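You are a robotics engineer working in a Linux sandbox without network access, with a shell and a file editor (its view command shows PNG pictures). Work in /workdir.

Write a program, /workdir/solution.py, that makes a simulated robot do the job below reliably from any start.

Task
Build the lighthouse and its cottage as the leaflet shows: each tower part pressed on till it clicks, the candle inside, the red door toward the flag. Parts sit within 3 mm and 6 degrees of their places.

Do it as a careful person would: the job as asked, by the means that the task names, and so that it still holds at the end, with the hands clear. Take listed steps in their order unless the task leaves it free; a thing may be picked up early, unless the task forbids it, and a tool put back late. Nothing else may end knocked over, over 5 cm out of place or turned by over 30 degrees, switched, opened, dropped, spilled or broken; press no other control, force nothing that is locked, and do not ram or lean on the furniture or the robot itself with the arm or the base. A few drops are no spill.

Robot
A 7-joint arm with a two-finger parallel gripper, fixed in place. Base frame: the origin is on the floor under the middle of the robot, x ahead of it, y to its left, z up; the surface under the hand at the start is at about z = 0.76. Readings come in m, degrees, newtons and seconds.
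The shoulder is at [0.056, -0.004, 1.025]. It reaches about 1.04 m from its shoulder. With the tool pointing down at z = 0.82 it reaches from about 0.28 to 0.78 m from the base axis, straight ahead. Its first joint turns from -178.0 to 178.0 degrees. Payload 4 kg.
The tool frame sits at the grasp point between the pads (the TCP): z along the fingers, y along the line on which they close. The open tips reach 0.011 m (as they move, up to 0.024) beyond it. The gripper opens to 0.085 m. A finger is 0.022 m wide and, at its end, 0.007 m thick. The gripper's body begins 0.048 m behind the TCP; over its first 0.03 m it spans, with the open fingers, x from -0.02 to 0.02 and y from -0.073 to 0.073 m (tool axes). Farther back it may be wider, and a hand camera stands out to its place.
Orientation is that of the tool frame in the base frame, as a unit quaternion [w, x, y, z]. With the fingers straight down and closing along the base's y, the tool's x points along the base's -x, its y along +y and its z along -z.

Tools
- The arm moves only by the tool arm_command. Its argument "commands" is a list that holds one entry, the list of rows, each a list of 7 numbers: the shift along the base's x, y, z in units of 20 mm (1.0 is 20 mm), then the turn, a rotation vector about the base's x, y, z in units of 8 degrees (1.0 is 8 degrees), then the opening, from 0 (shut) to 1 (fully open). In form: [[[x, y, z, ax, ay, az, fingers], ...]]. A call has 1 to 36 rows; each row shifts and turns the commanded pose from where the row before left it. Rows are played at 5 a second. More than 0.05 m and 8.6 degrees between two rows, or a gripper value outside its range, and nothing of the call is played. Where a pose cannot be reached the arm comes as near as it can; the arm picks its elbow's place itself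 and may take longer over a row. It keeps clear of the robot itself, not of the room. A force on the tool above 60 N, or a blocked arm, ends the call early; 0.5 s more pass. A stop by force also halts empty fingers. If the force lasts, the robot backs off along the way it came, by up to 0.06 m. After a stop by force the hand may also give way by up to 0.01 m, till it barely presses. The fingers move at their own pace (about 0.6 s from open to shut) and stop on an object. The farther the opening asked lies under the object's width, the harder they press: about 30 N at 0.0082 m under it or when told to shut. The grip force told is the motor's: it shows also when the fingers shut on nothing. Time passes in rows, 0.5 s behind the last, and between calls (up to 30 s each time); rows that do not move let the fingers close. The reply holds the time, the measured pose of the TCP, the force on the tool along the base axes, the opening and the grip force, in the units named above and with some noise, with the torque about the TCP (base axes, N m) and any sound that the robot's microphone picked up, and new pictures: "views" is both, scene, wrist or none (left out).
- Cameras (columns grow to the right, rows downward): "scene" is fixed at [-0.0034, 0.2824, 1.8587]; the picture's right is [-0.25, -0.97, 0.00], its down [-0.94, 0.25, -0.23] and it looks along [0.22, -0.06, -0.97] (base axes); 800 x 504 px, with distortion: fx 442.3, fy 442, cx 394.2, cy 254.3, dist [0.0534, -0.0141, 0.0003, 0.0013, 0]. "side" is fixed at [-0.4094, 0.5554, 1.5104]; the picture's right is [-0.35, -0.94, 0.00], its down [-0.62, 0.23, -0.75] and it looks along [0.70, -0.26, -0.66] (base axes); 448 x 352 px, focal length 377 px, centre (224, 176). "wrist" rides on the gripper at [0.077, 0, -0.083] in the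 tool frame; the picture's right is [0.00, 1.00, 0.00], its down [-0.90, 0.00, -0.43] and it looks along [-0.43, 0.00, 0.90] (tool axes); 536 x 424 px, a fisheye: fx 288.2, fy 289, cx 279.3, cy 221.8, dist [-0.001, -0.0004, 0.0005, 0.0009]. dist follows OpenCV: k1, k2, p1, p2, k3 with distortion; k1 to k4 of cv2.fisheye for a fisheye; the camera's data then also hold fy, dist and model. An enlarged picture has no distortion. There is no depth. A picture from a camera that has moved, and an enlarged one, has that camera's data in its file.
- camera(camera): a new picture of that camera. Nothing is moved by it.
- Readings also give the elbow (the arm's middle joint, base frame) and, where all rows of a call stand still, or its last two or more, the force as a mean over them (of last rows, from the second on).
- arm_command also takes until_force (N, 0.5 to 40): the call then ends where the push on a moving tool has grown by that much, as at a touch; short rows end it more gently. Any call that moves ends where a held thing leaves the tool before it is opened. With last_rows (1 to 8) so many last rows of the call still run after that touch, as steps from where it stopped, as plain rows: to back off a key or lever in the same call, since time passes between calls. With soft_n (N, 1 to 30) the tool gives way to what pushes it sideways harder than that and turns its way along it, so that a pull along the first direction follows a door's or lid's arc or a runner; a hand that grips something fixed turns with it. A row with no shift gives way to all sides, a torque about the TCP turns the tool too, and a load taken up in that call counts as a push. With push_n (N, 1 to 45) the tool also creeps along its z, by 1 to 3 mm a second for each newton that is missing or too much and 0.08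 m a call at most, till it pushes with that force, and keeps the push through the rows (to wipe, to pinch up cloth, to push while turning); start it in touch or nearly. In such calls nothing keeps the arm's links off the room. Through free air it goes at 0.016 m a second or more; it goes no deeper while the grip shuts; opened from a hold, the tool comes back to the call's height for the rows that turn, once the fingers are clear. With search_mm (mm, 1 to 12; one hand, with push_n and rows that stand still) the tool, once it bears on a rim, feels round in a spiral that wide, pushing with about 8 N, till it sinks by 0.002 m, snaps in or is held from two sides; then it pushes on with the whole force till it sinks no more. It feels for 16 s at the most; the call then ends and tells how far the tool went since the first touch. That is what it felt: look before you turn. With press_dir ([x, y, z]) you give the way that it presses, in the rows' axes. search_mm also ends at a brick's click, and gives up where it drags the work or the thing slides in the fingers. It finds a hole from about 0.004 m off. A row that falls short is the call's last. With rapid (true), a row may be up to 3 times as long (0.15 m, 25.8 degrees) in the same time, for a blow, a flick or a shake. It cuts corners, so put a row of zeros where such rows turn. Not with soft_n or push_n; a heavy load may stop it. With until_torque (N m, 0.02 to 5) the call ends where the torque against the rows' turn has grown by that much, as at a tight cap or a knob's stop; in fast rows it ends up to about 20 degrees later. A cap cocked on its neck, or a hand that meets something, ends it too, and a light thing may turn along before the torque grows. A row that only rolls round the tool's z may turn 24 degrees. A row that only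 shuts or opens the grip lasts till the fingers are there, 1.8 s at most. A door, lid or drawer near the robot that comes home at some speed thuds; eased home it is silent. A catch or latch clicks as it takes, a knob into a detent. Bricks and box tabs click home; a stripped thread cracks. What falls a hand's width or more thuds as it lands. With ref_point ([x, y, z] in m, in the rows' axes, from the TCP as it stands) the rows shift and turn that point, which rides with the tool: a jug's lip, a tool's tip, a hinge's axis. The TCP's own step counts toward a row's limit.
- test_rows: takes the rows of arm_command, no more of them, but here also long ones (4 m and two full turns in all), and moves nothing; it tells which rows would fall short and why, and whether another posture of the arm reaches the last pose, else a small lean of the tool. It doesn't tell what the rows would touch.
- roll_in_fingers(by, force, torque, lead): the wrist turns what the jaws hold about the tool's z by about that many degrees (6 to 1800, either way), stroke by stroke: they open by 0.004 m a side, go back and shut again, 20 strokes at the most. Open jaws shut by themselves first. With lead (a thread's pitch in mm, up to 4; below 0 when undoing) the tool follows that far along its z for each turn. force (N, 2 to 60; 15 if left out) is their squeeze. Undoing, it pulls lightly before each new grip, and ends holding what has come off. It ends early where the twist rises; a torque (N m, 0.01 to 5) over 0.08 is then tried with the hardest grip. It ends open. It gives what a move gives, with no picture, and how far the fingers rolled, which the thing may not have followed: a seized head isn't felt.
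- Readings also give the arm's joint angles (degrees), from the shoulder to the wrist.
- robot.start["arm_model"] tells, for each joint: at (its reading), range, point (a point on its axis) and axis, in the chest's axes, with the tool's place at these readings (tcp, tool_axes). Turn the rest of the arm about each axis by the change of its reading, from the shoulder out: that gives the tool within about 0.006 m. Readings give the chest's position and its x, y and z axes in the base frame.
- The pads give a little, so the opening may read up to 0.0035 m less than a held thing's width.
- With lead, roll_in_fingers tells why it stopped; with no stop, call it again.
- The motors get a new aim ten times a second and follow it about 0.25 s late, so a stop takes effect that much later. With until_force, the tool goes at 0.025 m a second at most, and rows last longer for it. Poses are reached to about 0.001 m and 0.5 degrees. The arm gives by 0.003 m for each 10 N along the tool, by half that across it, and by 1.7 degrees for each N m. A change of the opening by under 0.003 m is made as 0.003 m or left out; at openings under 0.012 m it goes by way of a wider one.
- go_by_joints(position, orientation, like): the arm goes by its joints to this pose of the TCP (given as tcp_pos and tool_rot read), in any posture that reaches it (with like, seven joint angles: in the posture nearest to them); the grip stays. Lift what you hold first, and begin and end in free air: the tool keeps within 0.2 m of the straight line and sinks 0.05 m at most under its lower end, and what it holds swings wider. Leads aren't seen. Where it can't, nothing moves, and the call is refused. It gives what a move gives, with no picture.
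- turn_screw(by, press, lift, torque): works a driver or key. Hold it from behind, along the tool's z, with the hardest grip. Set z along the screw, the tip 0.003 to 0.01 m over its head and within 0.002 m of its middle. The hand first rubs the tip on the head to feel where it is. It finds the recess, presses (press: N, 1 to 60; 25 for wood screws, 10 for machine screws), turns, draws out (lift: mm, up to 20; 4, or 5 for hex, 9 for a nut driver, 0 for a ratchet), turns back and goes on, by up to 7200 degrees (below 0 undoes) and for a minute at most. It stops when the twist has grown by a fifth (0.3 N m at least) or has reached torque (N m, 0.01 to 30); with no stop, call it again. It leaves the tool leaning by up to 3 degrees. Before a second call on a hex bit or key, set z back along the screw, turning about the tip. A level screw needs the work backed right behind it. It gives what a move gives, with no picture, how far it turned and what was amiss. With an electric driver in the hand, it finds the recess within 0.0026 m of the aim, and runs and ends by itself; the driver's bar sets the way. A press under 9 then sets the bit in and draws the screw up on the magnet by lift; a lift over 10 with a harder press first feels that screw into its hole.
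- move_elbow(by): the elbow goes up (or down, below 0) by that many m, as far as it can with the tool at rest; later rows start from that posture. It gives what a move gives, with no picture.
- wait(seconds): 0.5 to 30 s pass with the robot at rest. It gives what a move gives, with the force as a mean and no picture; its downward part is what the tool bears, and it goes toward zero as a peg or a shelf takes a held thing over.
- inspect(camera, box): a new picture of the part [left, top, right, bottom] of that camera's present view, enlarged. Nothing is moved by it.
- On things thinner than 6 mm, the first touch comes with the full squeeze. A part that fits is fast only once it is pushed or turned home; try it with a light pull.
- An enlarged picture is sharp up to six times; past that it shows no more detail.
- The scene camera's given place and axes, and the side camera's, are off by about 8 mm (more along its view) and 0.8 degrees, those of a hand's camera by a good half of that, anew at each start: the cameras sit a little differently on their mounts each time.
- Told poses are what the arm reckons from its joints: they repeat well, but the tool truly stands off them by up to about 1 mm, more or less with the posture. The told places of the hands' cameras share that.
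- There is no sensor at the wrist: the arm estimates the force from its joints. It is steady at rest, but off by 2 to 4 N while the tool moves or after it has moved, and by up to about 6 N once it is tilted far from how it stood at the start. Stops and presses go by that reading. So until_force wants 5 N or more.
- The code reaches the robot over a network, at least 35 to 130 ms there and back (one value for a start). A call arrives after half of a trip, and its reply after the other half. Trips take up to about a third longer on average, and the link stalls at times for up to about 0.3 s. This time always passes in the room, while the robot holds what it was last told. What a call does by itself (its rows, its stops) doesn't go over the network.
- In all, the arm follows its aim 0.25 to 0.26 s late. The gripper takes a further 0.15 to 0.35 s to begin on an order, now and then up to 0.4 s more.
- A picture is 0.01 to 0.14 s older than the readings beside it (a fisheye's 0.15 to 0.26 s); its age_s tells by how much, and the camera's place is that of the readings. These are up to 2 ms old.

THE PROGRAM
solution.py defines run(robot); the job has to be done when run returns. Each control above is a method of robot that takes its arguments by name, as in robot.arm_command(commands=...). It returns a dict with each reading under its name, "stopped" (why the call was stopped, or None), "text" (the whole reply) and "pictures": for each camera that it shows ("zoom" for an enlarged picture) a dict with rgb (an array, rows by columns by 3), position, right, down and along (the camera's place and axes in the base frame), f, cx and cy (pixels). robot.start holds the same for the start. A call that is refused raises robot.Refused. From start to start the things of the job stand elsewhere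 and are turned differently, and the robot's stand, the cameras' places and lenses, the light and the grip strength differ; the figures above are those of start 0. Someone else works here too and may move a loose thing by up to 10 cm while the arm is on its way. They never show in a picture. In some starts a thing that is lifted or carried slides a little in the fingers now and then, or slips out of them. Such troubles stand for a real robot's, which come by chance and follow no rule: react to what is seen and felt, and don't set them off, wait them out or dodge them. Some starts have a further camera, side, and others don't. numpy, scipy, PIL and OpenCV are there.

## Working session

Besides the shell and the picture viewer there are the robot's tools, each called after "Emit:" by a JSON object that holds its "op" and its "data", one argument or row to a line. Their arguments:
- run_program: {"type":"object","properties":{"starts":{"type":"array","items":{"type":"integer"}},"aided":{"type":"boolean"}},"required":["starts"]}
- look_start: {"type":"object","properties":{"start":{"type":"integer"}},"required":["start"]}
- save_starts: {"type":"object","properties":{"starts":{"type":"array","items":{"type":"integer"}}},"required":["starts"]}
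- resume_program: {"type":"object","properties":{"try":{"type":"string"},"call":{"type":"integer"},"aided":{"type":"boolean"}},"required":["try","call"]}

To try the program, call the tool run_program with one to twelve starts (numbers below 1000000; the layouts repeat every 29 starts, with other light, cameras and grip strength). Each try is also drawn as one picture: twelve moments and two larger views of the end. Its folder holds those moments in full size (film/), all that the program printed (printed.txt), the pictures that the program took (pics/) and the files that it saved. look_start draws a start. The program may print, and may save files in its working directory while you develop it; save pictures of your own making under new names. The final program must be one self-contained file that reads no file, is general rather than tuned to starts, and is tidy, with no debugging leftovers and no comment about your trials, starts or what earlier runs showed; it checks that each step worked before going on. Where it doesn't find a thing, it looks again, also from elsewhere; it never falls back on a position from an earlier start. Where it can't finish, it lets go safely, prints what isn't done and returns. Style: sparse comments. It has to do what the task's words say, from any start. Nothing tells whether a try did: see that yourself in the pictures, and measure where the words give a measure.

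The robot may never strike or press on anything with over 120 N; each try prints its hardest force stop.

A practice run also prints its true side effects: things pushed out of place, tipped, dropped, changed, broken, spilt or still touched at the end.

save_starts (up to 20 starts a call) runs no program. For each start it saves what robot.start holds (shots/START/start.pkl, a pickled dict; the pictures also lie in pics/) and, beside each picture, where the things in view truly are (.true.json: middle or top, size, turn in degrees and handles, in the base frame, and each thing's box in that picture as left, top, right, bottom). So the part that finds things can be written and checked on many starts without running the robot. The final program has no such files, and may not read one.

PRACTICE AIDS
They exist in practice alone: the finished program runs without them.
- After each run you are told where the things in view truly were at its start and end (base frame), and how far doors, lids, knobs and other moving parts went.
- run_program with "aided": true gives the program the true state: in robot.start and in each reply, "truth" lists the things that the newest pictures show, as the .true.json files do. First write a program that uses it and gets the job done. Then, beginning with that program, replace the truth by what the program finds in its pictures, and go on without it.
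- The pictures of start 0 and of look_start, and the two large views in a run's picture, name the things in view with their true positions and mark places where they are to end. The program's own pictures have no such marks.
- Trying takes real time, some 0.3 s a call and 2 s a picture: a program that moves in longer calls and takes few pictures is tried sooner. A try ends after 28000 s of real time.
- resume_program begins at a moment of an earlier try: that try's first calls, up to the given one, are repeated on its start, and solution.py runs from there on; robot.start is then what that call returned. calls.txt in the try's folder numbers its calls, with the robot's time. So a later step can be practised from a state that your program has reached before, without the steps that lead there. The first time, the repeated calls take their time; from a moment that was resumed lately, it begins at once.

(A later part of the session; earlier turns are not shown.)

View /workdir/pics/a.png

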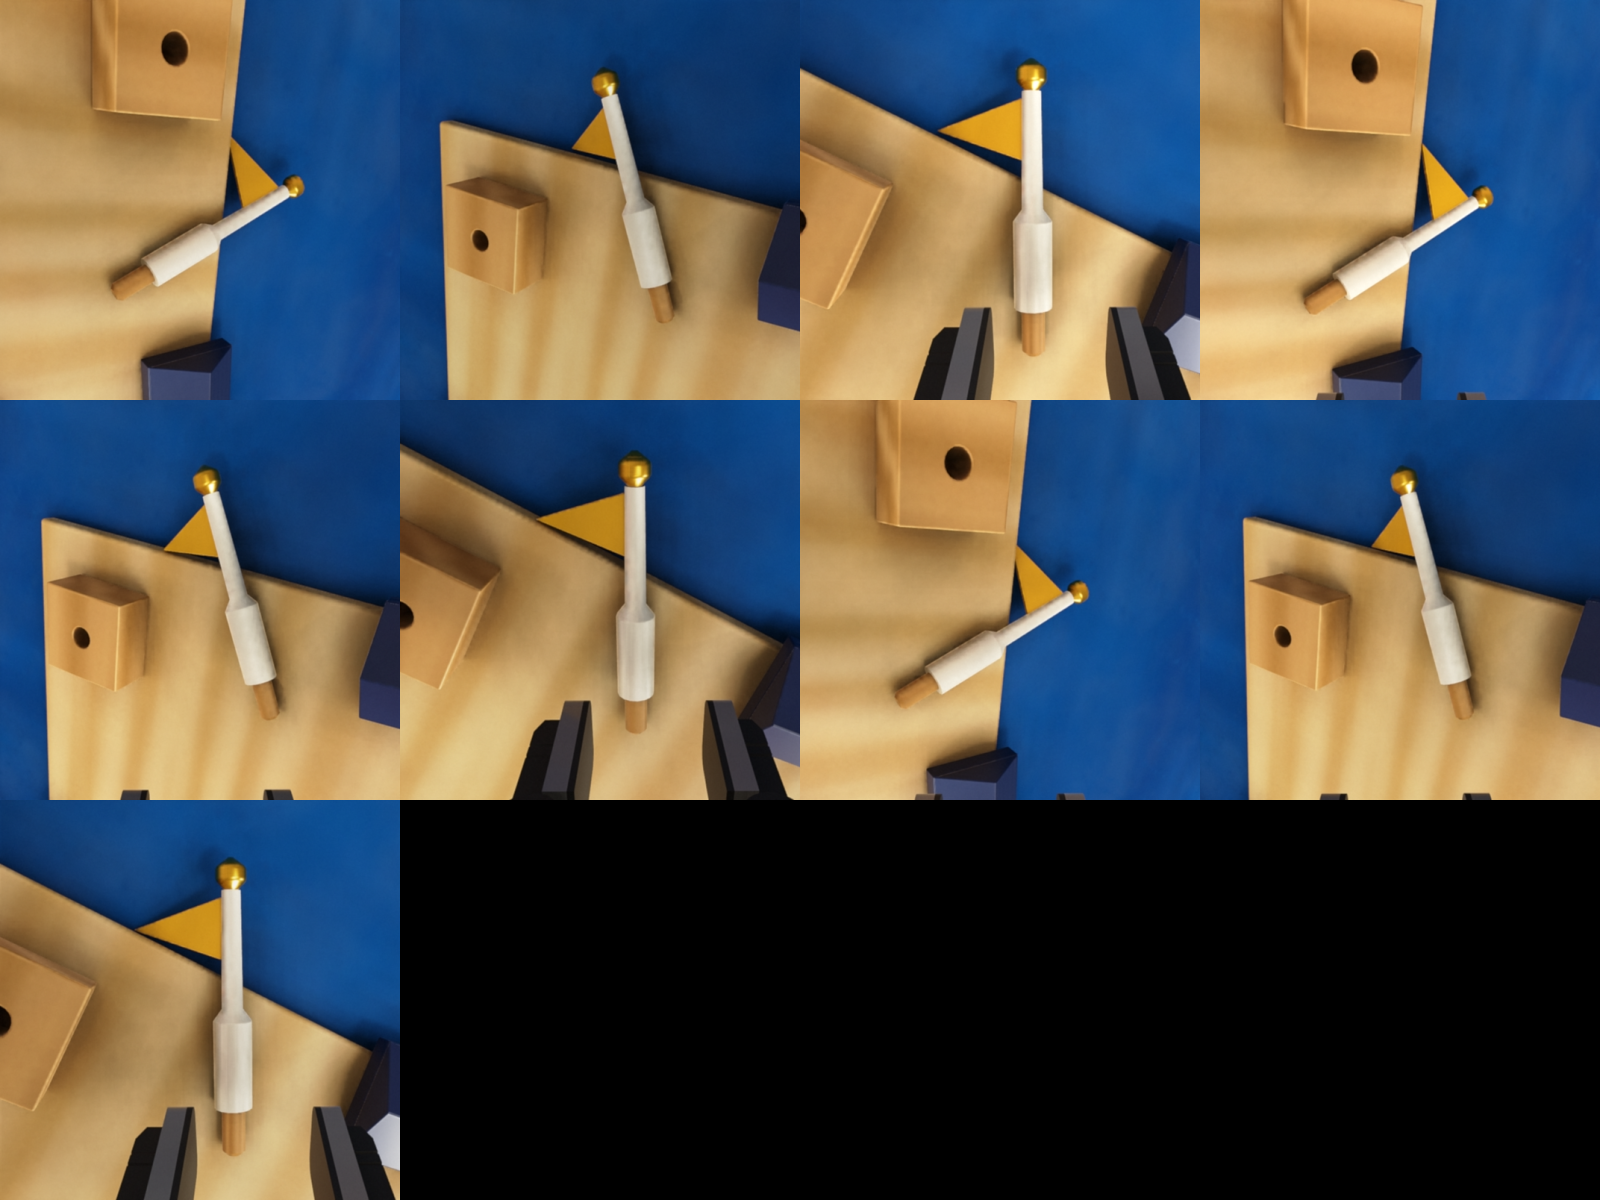

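```bash
cd /workdir && head -22 runs/062_start3017/printed.txt | cut -c1-170; sed -n 82,93p runs/062_start3017/calls.txt; sed -n '/ 352 /,$p' runs/062_start3017/printed.txt | grep -v "^$" | grep -v "== flag\| move w\|to_seat N" | head -32 | cut -c1-170; grep -h "gauge True" runs/0[4-6]*/printed.txt | sed 's/.*True \[//; s/\].*//' | awk '{print $3}' | sort -n | uniq -c | tr '\n' ' '; grep -c "fingers missed" runs/0[3-6]*/printed.txt | grep -v ":0"
```

```text
   0    0 == cottage
  17   24 gauge True [ 1.  -0.4 -0.4] 0.2 cast [ 1.1 -3.5] mount [-0.1  0.1  0.1] [  9.5  -1.7 -16.5]
  32   44 survey 44s boards 2 holder True missing []
  38   83  confirm cottage True d[0.3 0.8 1.1] tilt 0.2/0 yaw -149/-149.0 0.57
  38   83  to_seat w56 pitch 0 tip [0. 0. 8.] | tilt 0 roll -75 op 74 c0.00 | tilt 0 roll 18 op 74 c0.00 | 0.79 0.1s
  45   95  reach d[0.3 0.7 1. ] tilt 0.1/0 yaw -149/-149.0 tool err [ 0.6 -0.4  0.4] F [-2.   0.3  1.1] q [ 26.  62.  24.  51. -22.  71. -65.]
  46   97  took gap 56.1
  50  104  island True [-0.1 -0.1  0.1] 0.2 0.77
  51  104  grasp change [-0.  -0.2  0.1] [0.3 0.8 0.2] 0.64 d[-0.2 -0.1  0. ] tilt 1.0/0 yaw -37/-37.0
  54  108  grasp change [0.1 0.1 0.2] [-0.1  0.2  0.1] 0.63 d[-0.4  0.6 -0.2] tilt 0.0/1 yaw -37/-37.0
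  56  110  lined up [ 0.1 -0.2 13.6] 0.0 F [-0.9 -0.6  0.3]
  59  115    creep [-0.1  0.1  0. ] 0.2 F [-2.5 -0.7  6.9]
  59  115  slid True [-0.1  0.1  0. ] F [-2.5 -0.7  6.9]
  60  116    eased [0.  0.1 0.1] F [-3.1  1.   4.2]
  62  119 == cottage
  68  128   refit True [-0.3  0.3  1.1] 0.3
  71  132  confirm cottage True d[-1.2  1.3  2. ] tilt 0.4/0 yaw -37/-37.0 0.50 seat [0.3 0.4 0.4 0. ]
  71  132 == flag
  73  140  UNTWIST [32. 21. -1. 60.  0. 99. -4.]
  79  149  confirm flag True d[0.3 1.3 0.9] tilt 89.7/90 yaw 72/72.0 0.45
  79  149  to_seat NONE 0.1s
  79  149  to_board w13 pitch 105 tip [ 1. -3. 29.] | tilt 17 roll -25 op 31 c0.02 | tilt 16 roll 101 op 31 c0.00 | 2.34 0.4s
82 155.3 s inspect
83 156.5 s arm_command
84 157.5 s arm_command
85 159.4 s arm_command
86 160.4 s arm_command
87 161.4 s arm_command
88 163.4 s arm_command
89 165.2 s arm_command
90 166.2 s arm_command
91 168.0 s arm_command
92 169.4 s arm_command
93 169.5 s test_rows
 352  582 TROUBLE in attempt : the fingers missed it
 354  588  UNTWIST [ 11.  21.   1.  59.  -0. 100.  -1.]
 360  597  confirm flag True d[0.2 2.  0.2] tilt 90.0/90 yaw 76/76.0 0.42
 360  597  to_board w13 pitch 105 tip [ 1. -3. 29.] | tilt 15 roll 157 op 19 c1.50 | tilt 15 roll 38 op 31 c0.07 | 7.44 2.0s
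 368  616  reach d[0.2 1.8 0.5] tilt 90.0/90 yaw 76/76.0 tool err [ 0.1 -0.  -1. ] F [-1.9 -0.6  2.6] q [  1.  64. -33.  54.  45.  59. 131.]
 369  618  took gap 12.4
 372  623    stop: row 17: the held thing left the tool heard: thud F [-1.6, -0.7, 1.4] gap 0.0
 372  623 TROUBLE in travel : the arm was stopped on its way
 372  623 TROUBLE in attempt : the arm was stopped on its way
 379  632  island True [0.6 0.2 0.3] 0.3 0.74
 385  640  LOST flag
 385  640  confirm flag False NO POSE 
 391  647  scan 1.0 [689.9 186.8 768.6] ['flag']
 397  662  confirm flag True d[-0.9  0.9  1.1] tilt 90.1/90 yaw -116/-116.0 0.49
 397  662  to_board w13 pitch 90 tip [ 0.  4. 32.] | tilt 16 roll -36 op 31 c0.60 | tilt 10 roll -82 op 31 c0.00 | 2.17 0.2s
 407  677  reach d[-0.6  0.4  0.4] tilt 89.9/90 yaw -116/-116.0 tool err [ 0.  -0.5 -0.4] F [-1.4  1.   1.2] q [ 13.  67.  -4.  40.  13.  82. -44.]
 409  680    stop: row 2: the held thing left the tool heard: None F [-2.0, 1.5, 3.8] gap 0.0
 409  680    eased [ 173.2 -258.6  -20.5] F [-2.   1.5  3.8]
 411  683 TROUBLE in attempt : the fingers missed it
 417  692  confirm flag True d[-0.4  0.9  0.9] tilt 89.8/90 yaw -116/-116.0 0.50
 417  692  to_board w13 pitch 90 tip [ 0.  3. 36.] | tilt 16 roll -35 op 31 c0.05 | tilt 10 roll -82 op 31 c0.00 | 2.93 0.1s
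 425  705  reach d[-0.2  0.7  0.8] tilt 90.0/90 yaw -116/-116.0 tool err [-0.5 -0.2 -0.4] F [-2.3 -0.1  0.6] q [ 14.  70.  -3.  32.  14.  88. -44.]
 427  708    stop: row 2: the held thing left the tool heard: None F [0.1, 1.8, 1.5] gap 0.0
 429  711 TROUBLE in attempt : the fingers missed it
 435  719  confirm flag True d[-0.5  1.9  0.6] tilt 89.8/90 yaw -116/-116.0 0.50
 435  719  to_board w13 pitch 90 tip [ 0.  3. 36.] | tilt 15 roll 145 op 31 c0.32 | tilt 10 roll 98 op 31 c0.00 | 3.43 0.2s
 443  736  reach d[-0.4  1.7  0.9] tilt 90.1/90 yaw -116/-116.0 tool err [ 0.8 -0.1 -0.9] F [-1.2  1.5 -0.2] q [  7.  74. -41.  32.  49.  94. 126.]
 445  739    eased [ 178.1 -257.2  -21.1] F [-2.8  2.1  2.8]
 447  742 TROUBLE in attempt : the fingers missed it
 453  751  confirm flag True d[0.  0.9 0.8] tilt 90.0/90 yaw -116/-116.0 0.51
 453  751  to_board w13 pitch 90 tip [ 0.  3. 36.] | tilt 16 roll -36 op 31 c0.15 | tilt 10 roll -82 op 31 c0.00 | 4.29 0.4s
 461  765  reach d[0.  0.6 0.6] tilt 90.0/90 yaw -116/-116.0 tool err [ 0.1  0.9 -0.1] F [-1.5  1.5  0. ] q [ 14.  70.  -7.  33.  17.  88. -45.]
      1 -0.5       2 -0.4       1 -0.3       5 -0.2       9 -0.1       1 -0.       4 0.      14 0.1       9 0.2       8 0.3       9 0.4       5 0.5       7 0.6       2 0.7       3 0.8       3 0.9       1 1.       1 1.4 runs/062_start3017/printed.txt:20
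```

```bash
cd /workdir && wc -l src/*.py && cat mk.sh && cat src/h_move.py
```

```text
   264 src/a_geom.py
   198 src/b_parts.py
   247 src/c_vision.py
   215 src/e_arm.py
    96 src/f_world.py
   188 src/g_find.py
    88 src/h_move.py
   239 src/i_plan.py
   244 src/j_scout.py
   341 src/k_job.py
  2120 total
#!/bin/sh
cd /workdir
cat src/*.py > solution.py
[ "$1" = final ] || cat dev/spy.py >> solution.py
python3 -m py_compile solution.py && (python3 -m pyflakes solution.py 2>/dev/null; true)


# ---------------------------------------------------------------- getting about

DOWN = np.diag([1.0, -1, -1])
HOVER = 0.025


def hand_turn(direction, roll, at):
    """The tool's axes for fingers along direction; at roll 0 the camera is on the side away from the robot."""
    return swing(-Z, direction) @ turn(Z, heading(at) + roll) @ DOWN


def roll_of(pose):
    return wrap(heading(swing(pose.R[:, 2], -Z) @ pose.R[:, 0]) - heading(pose.p))


class Mover(Arm):
    """Takes the hand, and what it holds, round the known things."""

    def __init__(self, robot, world):
        super().__init__(robot)
        self.world, self.load = world, np.zeros((0, 3))

    def route(self, goal, floor, whole_turn):
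        start = self.pose
        roll, rolled = roll_of(start), roll_of(goal) + whole_turn - roll_of(start)
        first, last = start.R[:, 2], goal.R[:, 2]
        n = min(int(max(start.apart(goal)[0] / 0.035, abs(rolled) / 14, angle(first, last) / 7)) + 1, 33)
        poses = []
        for share in np.linspace(0, 1, n + 1):
            p = start.p + (goal.p - start.p) * share
            p[2] = max(p[2], floor)
            poses.append(self.model.pulled_in(Pose(hand_turn(unit(first + (last - first) * share),
                                                             roll + rolled * share, p), p)))
        return poses

    def berth(self, poses, above=0.0):
        """How far the hand and its load stay from all things, and from a height above the table."""
        world, points = self.world, hand_cloud(round(max(self.gap, self.opening) / MM))[0]
        points = np.vstack([points[thinned(points, 0.012)], self.load])
        points = np.vstack([pose(points) for pose in poses])
        return np.min([world.room(points, world.bodies()), world.clear_of_clutter(points),
                       points[:, 2] - world.table - above])

    def untwist(self):
        """Rises clear of everything and takes up the arm's plain posture."""
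        shoulder = level(self.model.points[1])
        at = shoulder + 0.46 * unit(level(self.pose.p) - shoulder) + Z * (self.world.table + 0.4)
        self.follow([self.model.pulled_in(Pose(self.pose.R, level(self.pose.p) + Z * at[2]))], 0.03)
        if self.pose.p[2] > at[2] - 0.11:
            self.change_posture(Pose(hand_turn(-Z, 0, at), at))

    def find_way(self, goal):
        """The lowest clear way to a pose that the arm can follow, or None."""
        low = min(self.pose.p[2], goal.p[2])
        for whole_turn in (0, -360 * np.sign(roll_of(goal) - roll_of(self.pose))):
            for floor in low + np.arange(0, 0.36, 0.02):
                poses = self.route(goal, floor, whole_turn)
                if self.berth(poses, 0.03) >= 0.025:
                    break
            if self.can_follow(poses + [goal]):
                return poses + [goal]
        return None

    def travel(self, goal):
        if (self.joints[1] < 0 or abs(self.joints[2]) > 45 or abs(self.joints[4]) > 115) and not len(self.load):
            self.untwist()
        poses = self.find_way(goal)
        if not poses:
            self.untwist()
            poses = self.find_way(goal)
        if not poses:
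            raise Trouble("the arm finds no way")
        if not self.follow(poses, 0.036):
            raise Trouble("the arm was stopped on its way")

    def vantage(self, point, distance, side, roll):
        """A pose from which the camera sees a point from about that side, or None."""
        for pull, farther, extra in itertools.product((0, 0.15, -0.2, 0.3, -0.4, 0.45, 0.6, 0.8), (1, 1.25),
                                                      (0, 35, -35)):
            back = unit(unit(side) - pull * unit(level(point)))
            R = hand_turn(-back, roll + extra, point) @ turn(Y, 12)
            pose = Pose(R, point + back * distance * farther - R @ CAMERA.p)
            joints = self.model.solve(pose)
            if joints is not None and strain(joints) < 0.5 and self.berth([pose]) > 0.025:
                return pose
        return None
```

```bash
cd /workdir && cat src/k_job.py
```

```text
# ---------------------------------------------------------------- the job

TRIES = 20


class Builder:
    def __init__(self, robot):
        self.world = World()
        self.arm = Mover(robot, self.world)
        self.scout, self.planner = Scout(robot, self.arm, self.world), Planner(self.world, self.arm.model)
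        self.part, self.move, self.grasp = None, None, None

    def holding(self):
        return max(self.move.width - 0.0045, 0.002) < self.arm.gap < self.move.width + 0.004

    def held_pose(self):
        return self.arm.pose @ self.grasp.inv()

    def blocked(self, point):
        """Notes a place where something unforeseen is in the way, and gives the Trouble to raise."""
        self.world.littered.append(level(point) + Z * (self.world.table + BOARD_TOP))
        self.scout.stale = True
        return Trouble("something is in the way")

    def back_off(self, stance):
        tool = self.arm.pose
        self.arm.follow([tool.shifted(-stance.back * tool.R[:, 2])], 0.012)

    def reach_for(self, part, move):
        """Brings the open fingers round a part, after a last look at it."""
        arm, take, shape, others = self.arm, move.take, part.shape, self.world.things(part)
        part.failed.append(take.tool)
        arm.opening = take.opening
        arm.travel(take.tool.shifted(-take.back * take.tool.R[:, 2]))
        view = arm.look(part.pose(shape.middle), shape.radius + 0.012)
        seen = fit(shape, part.pose, [view], (1.5, 1, 0.7, 0.5, 0.3), stiffness_of(1, 3, 2, 1), others)
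        if in_sight(shape, seen, view, others) > 0.4:
            if appraise(shape, seen, [view], others) < 0.18 or seen.apart(part.pose)[0] > 0.004:
                raise Trouble("it has moved")
            part.pose = fit(shape, seen, part.views + [view], (0.7, 0.5, 0.3), others=others)
        tool = part.pose @ move.grasp
        way = tool.R[:, 2]
        near = tool.shifted(-0.006 * way)
        arm.settle(tool.shifted(-take.back * way), 0.7 * MM)
        if not arm.follow([near], 0.005, until_force=9):
            arm.creep(way, (near.p - arm.pose.p) @ way)
        if arm.pose.apart(near)[0] < 0.003:
            arm.settle(near, 0.6 * MM)
            arm.creep(way, (tool.p - arm.pose.p) @ way)
        if arm.pose.apart(tool)[0] > 0.0035:
            self.back_off(take)
            raise self.blocked(tool.p)

    def take(self, part, move):
        self.reach_for(part, move)
        arm = self.arm
        arm.grip(0)
        tool = arm.pose
        self.part, self.move = part, move
        self.grasp = Pose(move.grasp.R, part.pose.into(tool.p) - move.grasp.R[:, 1] * (
            (part.pose.into(tool.p) - move.grasp.p) @ move.grasp.R[:, 1]))
        if not self.holding():
            self.let_go(move.take)
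            raise Trouble("the fingers missed it")
        part.handled = True
        part.lose()
        arm.load = self.grasp.into(part.shape.skin[thinned(part.shape.skin, 0.008)])

    def let_go(self, stance):
        """Eases off, opens the fingers and draws back."""
        arm, part = self.arm, self.part
        arm.ease_off()
        part.pose = self.held_pose() if self.holding() else part.pose
        self.part, arm.load = None, arm.load[:0]
        arm.grip(stance.opening)
        if arm.gap < stance.opening - 0.004:
            # the fingers press on something with their backs and would take it along
            arm.grip(arm.gap - 0.004)
        self.back_off(stance)

    def check_grasp(self, view):
        """Finds how the part sits in the fingers; it may have slid."""
        if not self.holding():
            raise Trouble("it slipped out")
        shape, guess, tool = self.part.shape, self.held_pose(), self.arm.pose
        fits = [fit(shape, guess, [view], (1.5, 1, 0.7, 0.5, 0.3, 0.2), stiffness_of(1, 2, 2, 2))]
        if appraise(shape, fits[0], [view]) < 0.4:
            for x, z, degrees in itertools.product((0, -0.005, 0.005), (0, 0.005, 0.01), (0, -12, 12)):
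                start = guess.turned(turn(tool.R[:, 1], degrees), tool.p).shifted(tool.R @ [x, 0, z])
                fits.append(fit(shape, start, [view], (2, 1.5, 1, 0.7, 0.5, 0.3, 0.2), stiffness_of(4, 4, 3, 3)))
        score, pose = max(((appraise(shape, pose, [view]), pose) for pose in fits), key=lambda f: f[0])
        if score < 0.15:
            raise Trouble("it sits askew in the fingers")
        self.grasp = pose.inv() @ tool

    def look_at_load(self):
        view = self.arm.look(self.held_pose()(self.part.shape.middle), self.part.shape.radius + 0.012)
        self.check_grasp(view)
        return view

    def lift(self):
        if not self.arm.follow([self.arm.pose.shifted(Z * 0.025)], 0.008) or not self.holding():
            raise Trouble("it slipped out")

    def hover(self, tool, aside):
        """Carries the part to a pose beside another, or as little above it as keeps the way between them clear."""
        for rise in np.arange(0, 0.1, 0.008):
            way = [self.arm.model.pulled_in(tool.shifted(Z * rise + aside * share)) for share in (0, 0.5, 1)]
            if self.arm.berth(way) > 0.012:
                break
        self.arm.travel(way[-1])

    def set_down(self, target, stance):
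        """Lowers the part on to the table or a board till that bears it."""
        arm, tool = self.arm, target @ self.grasp
        arm.travel(tool.shifted(Z * 0.045))
        arm.follow([tool.shifted(Z * 0.02)], 0.005, until_force=9)
        arm.creep(-Z, arm.pose.p[2] - tool.p[2] + 0.003)
        if arm.pose.p[2] > tool.p[2] + 0.01:
            arm.ease_off()
            raise self.blocked(tool.p)
        self.let_go(stance)

    def check_spot(self, move):
        """Looks past the part at the place where it is to lie; something may have been put there meanwhile."""
        arm, shape, tool = self.arm, self.part.shape, move.leave.tool
        self.hover(tool.shifted(Z * 0.05), level(tool.R @ [-0.04, np.copysign(0.05, arm.load[:, 1].mean()), 0]))
        view = arm.look(move.target(shape.middle), 0.08)
        points = np.vstack([move.target(shape.skin), tool(hand(move.leave.opening).skin)])
        if litter(view, points[points[:, 2] < self.world.table + 0.05], self.world, [(shape, self.held_pose())]) > 50:
            raise self.blocked(move.target(shape.middle))

    def restage(self, part, move):
        self.take(part, move)
        self.lift()
        self.check_spot(move)
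        self.look_at_load()
        self.set_down(move.target, move.leave)
        part.staged, part.failed = True, []

    def line_up(self, seat):
        """Brings the part just over its seat, given in the island's frame; gives the tool's pose when it is home."""
        arm, world, part = self.arm, self.world, self.part
        for _ in range(3):
            home = world.island @ seat @ self.grasp
            self.hover(home.shifted(Z * (part.entry + HOVER)), -0.05 * part.stands * unit(level(home.R[:, 0])))
            view = arm.look(world.island(seat.p + Z * part.entry), 0.075)
            if not self.scout.check_island(view, [(part.shape, self.held_pose())]):
                continue
            self.look_at_load()
            over = (world.island @ seat @ self.grasp).shifted(Z * (part.entry + 0.005))
            above = Pose(over.R, level(over.p) + Z * arm.pose.p[2])
            if not (arm.follow([above]) and arm.follow([over], 0.005, until_force=9)):
                raise Trouble("it met something over its seat")
            self.look_at_load()
            home = world.island @ seat @ self.grasp
            arm.settle(home.shifted(Z * (part.entry + 0.004)))
            return home
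        raise Trouble("the island keeps moving")

    def slide_on(self, home):
        """Lowers the part on to its seat, feeling for the way in where it catches; tells whether it went on."""
        arm, entry = self.arm, self.part.entry
        for caught in (False, True) * 3:
            height = arm.pose.p[2] - home.p[2]
            if height < 0.43 * entry:
                break
            if not caught:
                arm.creep(-Z, height + 0.003)
            elif height > entry + 0.004 or not self.holding() or not arm.feel_for_hole():
                break
        return arm.pose.p[2] - home.p[2] < 0.43 * entry

    def fit_on(self, part, move):
        """Carries a part to its seat. A slanted view misjudges distance, so later tries aim nearer and farther."""
        arm, seat = self.arm, self.world.island.inv() @ move.target
        slant = level(move.leave.tool.R[:, 2]) @ self.world.island.R
        self.take(part, move)
        self.lift()
        for beyond in (0, -0.002, 0.002):
            if self.slide_on(self.line_up(seat.shifted(slant * beyond))):
                break
            arm.ease_off()
            arm.follow([arm.pose.shifted(Z * 0.02)], 0.005)
        else:
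            raise Trouble("it does not go on")
        self.let_go(move.leave)
        part.pose, part.failed, part.presses = self.world.island @ seat, [], 0

    def press(self, part):
        """Presses on a seated part's top, harder each time, till it clicks."""
        arm, stance = self.arm, self.planner.pressing(part)
        if not stance:
            raise Trouble("the fingers cannot get on to it")
        wanted = 1 + sum(other.clicked for other in self.world.parts if other is not part)
        arm.opening, top = stance.opening, stance.tool
        arm.travel(top.shifted(Z * stance.back))
        if arm.follow([top.shifted(Z * 0.008)], 0.008, until_force=9):
            arm.settle(top.shifted(Z * 0.008))
        arm.creep(-Z, arm.pose.p[2] - top.p[2] + 0.006)
        touched = abs(arm.pose.p[2] - top.p[2]) < 0.004
        if not touched:
            arm.ease_off()
        if not (touched and arm.bear_down(wanted, 40)):
            arm.grip(min(stance.opening, 0.011))
        arm.follow([arm.pose.shifted(Z * stance.back)], 0.012)
        if not touched:
            raise Trouble("its top is not where it should be")
        part.presses += 1
        if part.presses > 1:
            self.mend(wanted)
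        part.clicked = arm.snaps >= wanted

    def mend(self, wanted):
        """A joint lower down that has sprung open shuts only when its own part is pushed."""
        arm = self.arm
        for part in self.world.parts:
            if not part.clicked or arm.snaps >= wanted:
                continue
            self.scout.check_island(*self.scout.views_of(self.world.island.p, 0.14, CLOSE_UP[:1]))
            if stance := self.planner.flanking(part):
                arm.opening, tool = stance.opening, stance.tool
                arm.travel(tool.shifted(-stance.back * tool.R[:, 2]))
                if arm.follow([tool], 0.005, until_force=9):
                    arm.settle(tool)
                    arm.grip(0)
                    arm.bear_down(wanted, 30)
                    arm.grip(stance.opening)
                self.back_off(stance)

    def bring(self, part):
        """Puts a part on its seat or, if the hand cannot do that in one go, lays it ready on a board."""
        planner, staged = self.planner, part.staged
        part.staged = False
        if move := not staged and planner.to_seat(part, 4 if part.stands else 5.5):
            self.fit_on(part, move)
        elif move := not staged and planner.to_board(part, 14):
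            self.restage(part, move)
        elif move := planner.to_seat(part, 10):
            self.fit_on(part, move)
        elif move := planner.to_board(part, 24):
            self.restage(part, move)
        else:
            raise Trouble("the fingers cannot get round it")

    def turn_flag(self, part):
        """Turns the standing flag till the pennant points as in the leaflet. It may spin as the fingers shut."""
        arm, world = self.arm, self.world
        target = Pose(world.island.R, part.pose.p)
        part.pose = Pose(turn(Z, heading(part.pose.R[:, 0])), part.pose.p)
        move = self.planner.move(part, [(target, 0)], 0, 14)
        if not move:
            raise Trouble("the fingers cannot get round it")
        self.take(part, move)
        for _ in range(3):
            tool, guess = arm.pose, self.held_pose()
            view = arm.look(guess(Z * 0.065), 0.05)
            score, seen = max(sightings_at_seat(part, guess, [view], world), key=lambda f: f[0])
            if score > 0.25:
                self.grasp = Pose(turn(Z, heading(seen.R[:, 0])), guess.p).inv() @ tool
            planned = roll_of(move.leave.tool) - roll_of(tool)
            degrees = planned + wrap(heading(target.R[:, 0]) - heading(self.held_pose().R[:, 0]) - planned)
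            if abs(degrees) < 1:
                break
            arm.follow([tool.turned(turn(Z, degrees * share), guess.p) for share in np.linspace(0.2, 1, 5)])
        self.let_go(move.leave)

    def attempt(self, part, degrees):
        """Looks at a part and does the next thing that it needs; tells whether no more is to be done to it."""
        self.scout.catch_up()
        self.scout.locate(part)
        aside, above, tilt, yaw = self.world.misfit(part)
        seated = aside < 0.006 and above < (0.004 if part.clicks else 0.003) and tilt < 6
        if not seated or (part.stands and yaw > degrees):
            self.bring(part)
        elif part.clicks:
            self.press(part)
            if part.reversible and part.strayed and not part.clicked:
                # it may have landed on its top, and only its foot clicks
                part.pose = part.upended(part.pose)
            return part.clicked or part.presses >= 3
        elif yaw > degrees:
            self.turn_flag(part)
        else:
            return True
        return False

    def recover(self):
        """Frees the hand: a part that is still held goes back to where it was taken."""
        part, arm = self.part, self.arm
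        if not part:
            return
        arm.grip(0)
        if arm.gap > 0.002:
            try:
                arm.follow([arm.pose.shifted(Z * 0.02)], 0.008)
                return self.set_down(self.move.take.tool @ self.move.grasp.inv(), self.move.take)
            except Trouble:
                arm.grip(0)
        if arm.gap > 0.002:
            arm.follow([arm.pose.shifted(-Z * 0.35)], 0.005, True, until_force=6)
            arm.creep(-Z, 0.012)
        part.last_at = arm.pose.p
        self.let_go(self.move.take)

    def build(self, part):
        """Works at a part till it is seen to be in place."""
        part.placed, troubles = False, []
        for count in range(TRIES):
            try:
                if self.attempt(part, 3 if count < TRIES / 2 else 5):
                    part.placed, part.views = True, []
                    self.world.move_island(self.world.island)
                    return
            except (Trouble, self.arm.robot.Refused) as trouble:
                self.recover()
                troubles.append(str(trouble))
                if troubles.count(NOWHERE) > 1:
                    break
        raise Trouble(f"the {part.name}: {troubles[-1] if troubles else 'it does not sit right'}")


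def run(robot):
    builder = Builder(robot)
    parts = builder.world.parts
    cottage, flag, roof, *tower = parts
    try:
        # the parts that sit loosely are checked again once the hand has worked beside them
        for part in [cottage, flag, cottage, roof, *tower, flag, roof]:
            builder.build(part)
    except Trouble as trouble:
        print(f"Stopped, {trouble}.")
    for part in parts:
        if not part.placed:
            print(f"Not in place: the {part.name}.")
        elif part.clicks and not part.clicked:
            print(f"In place, but not heard to click: the {part.name}.")
    placed = sum(part.placed for part in parts)
    print(f"{placed} of {len(parts)} parts are in place and {builder.arm.snaps} joints have clicked.")
```

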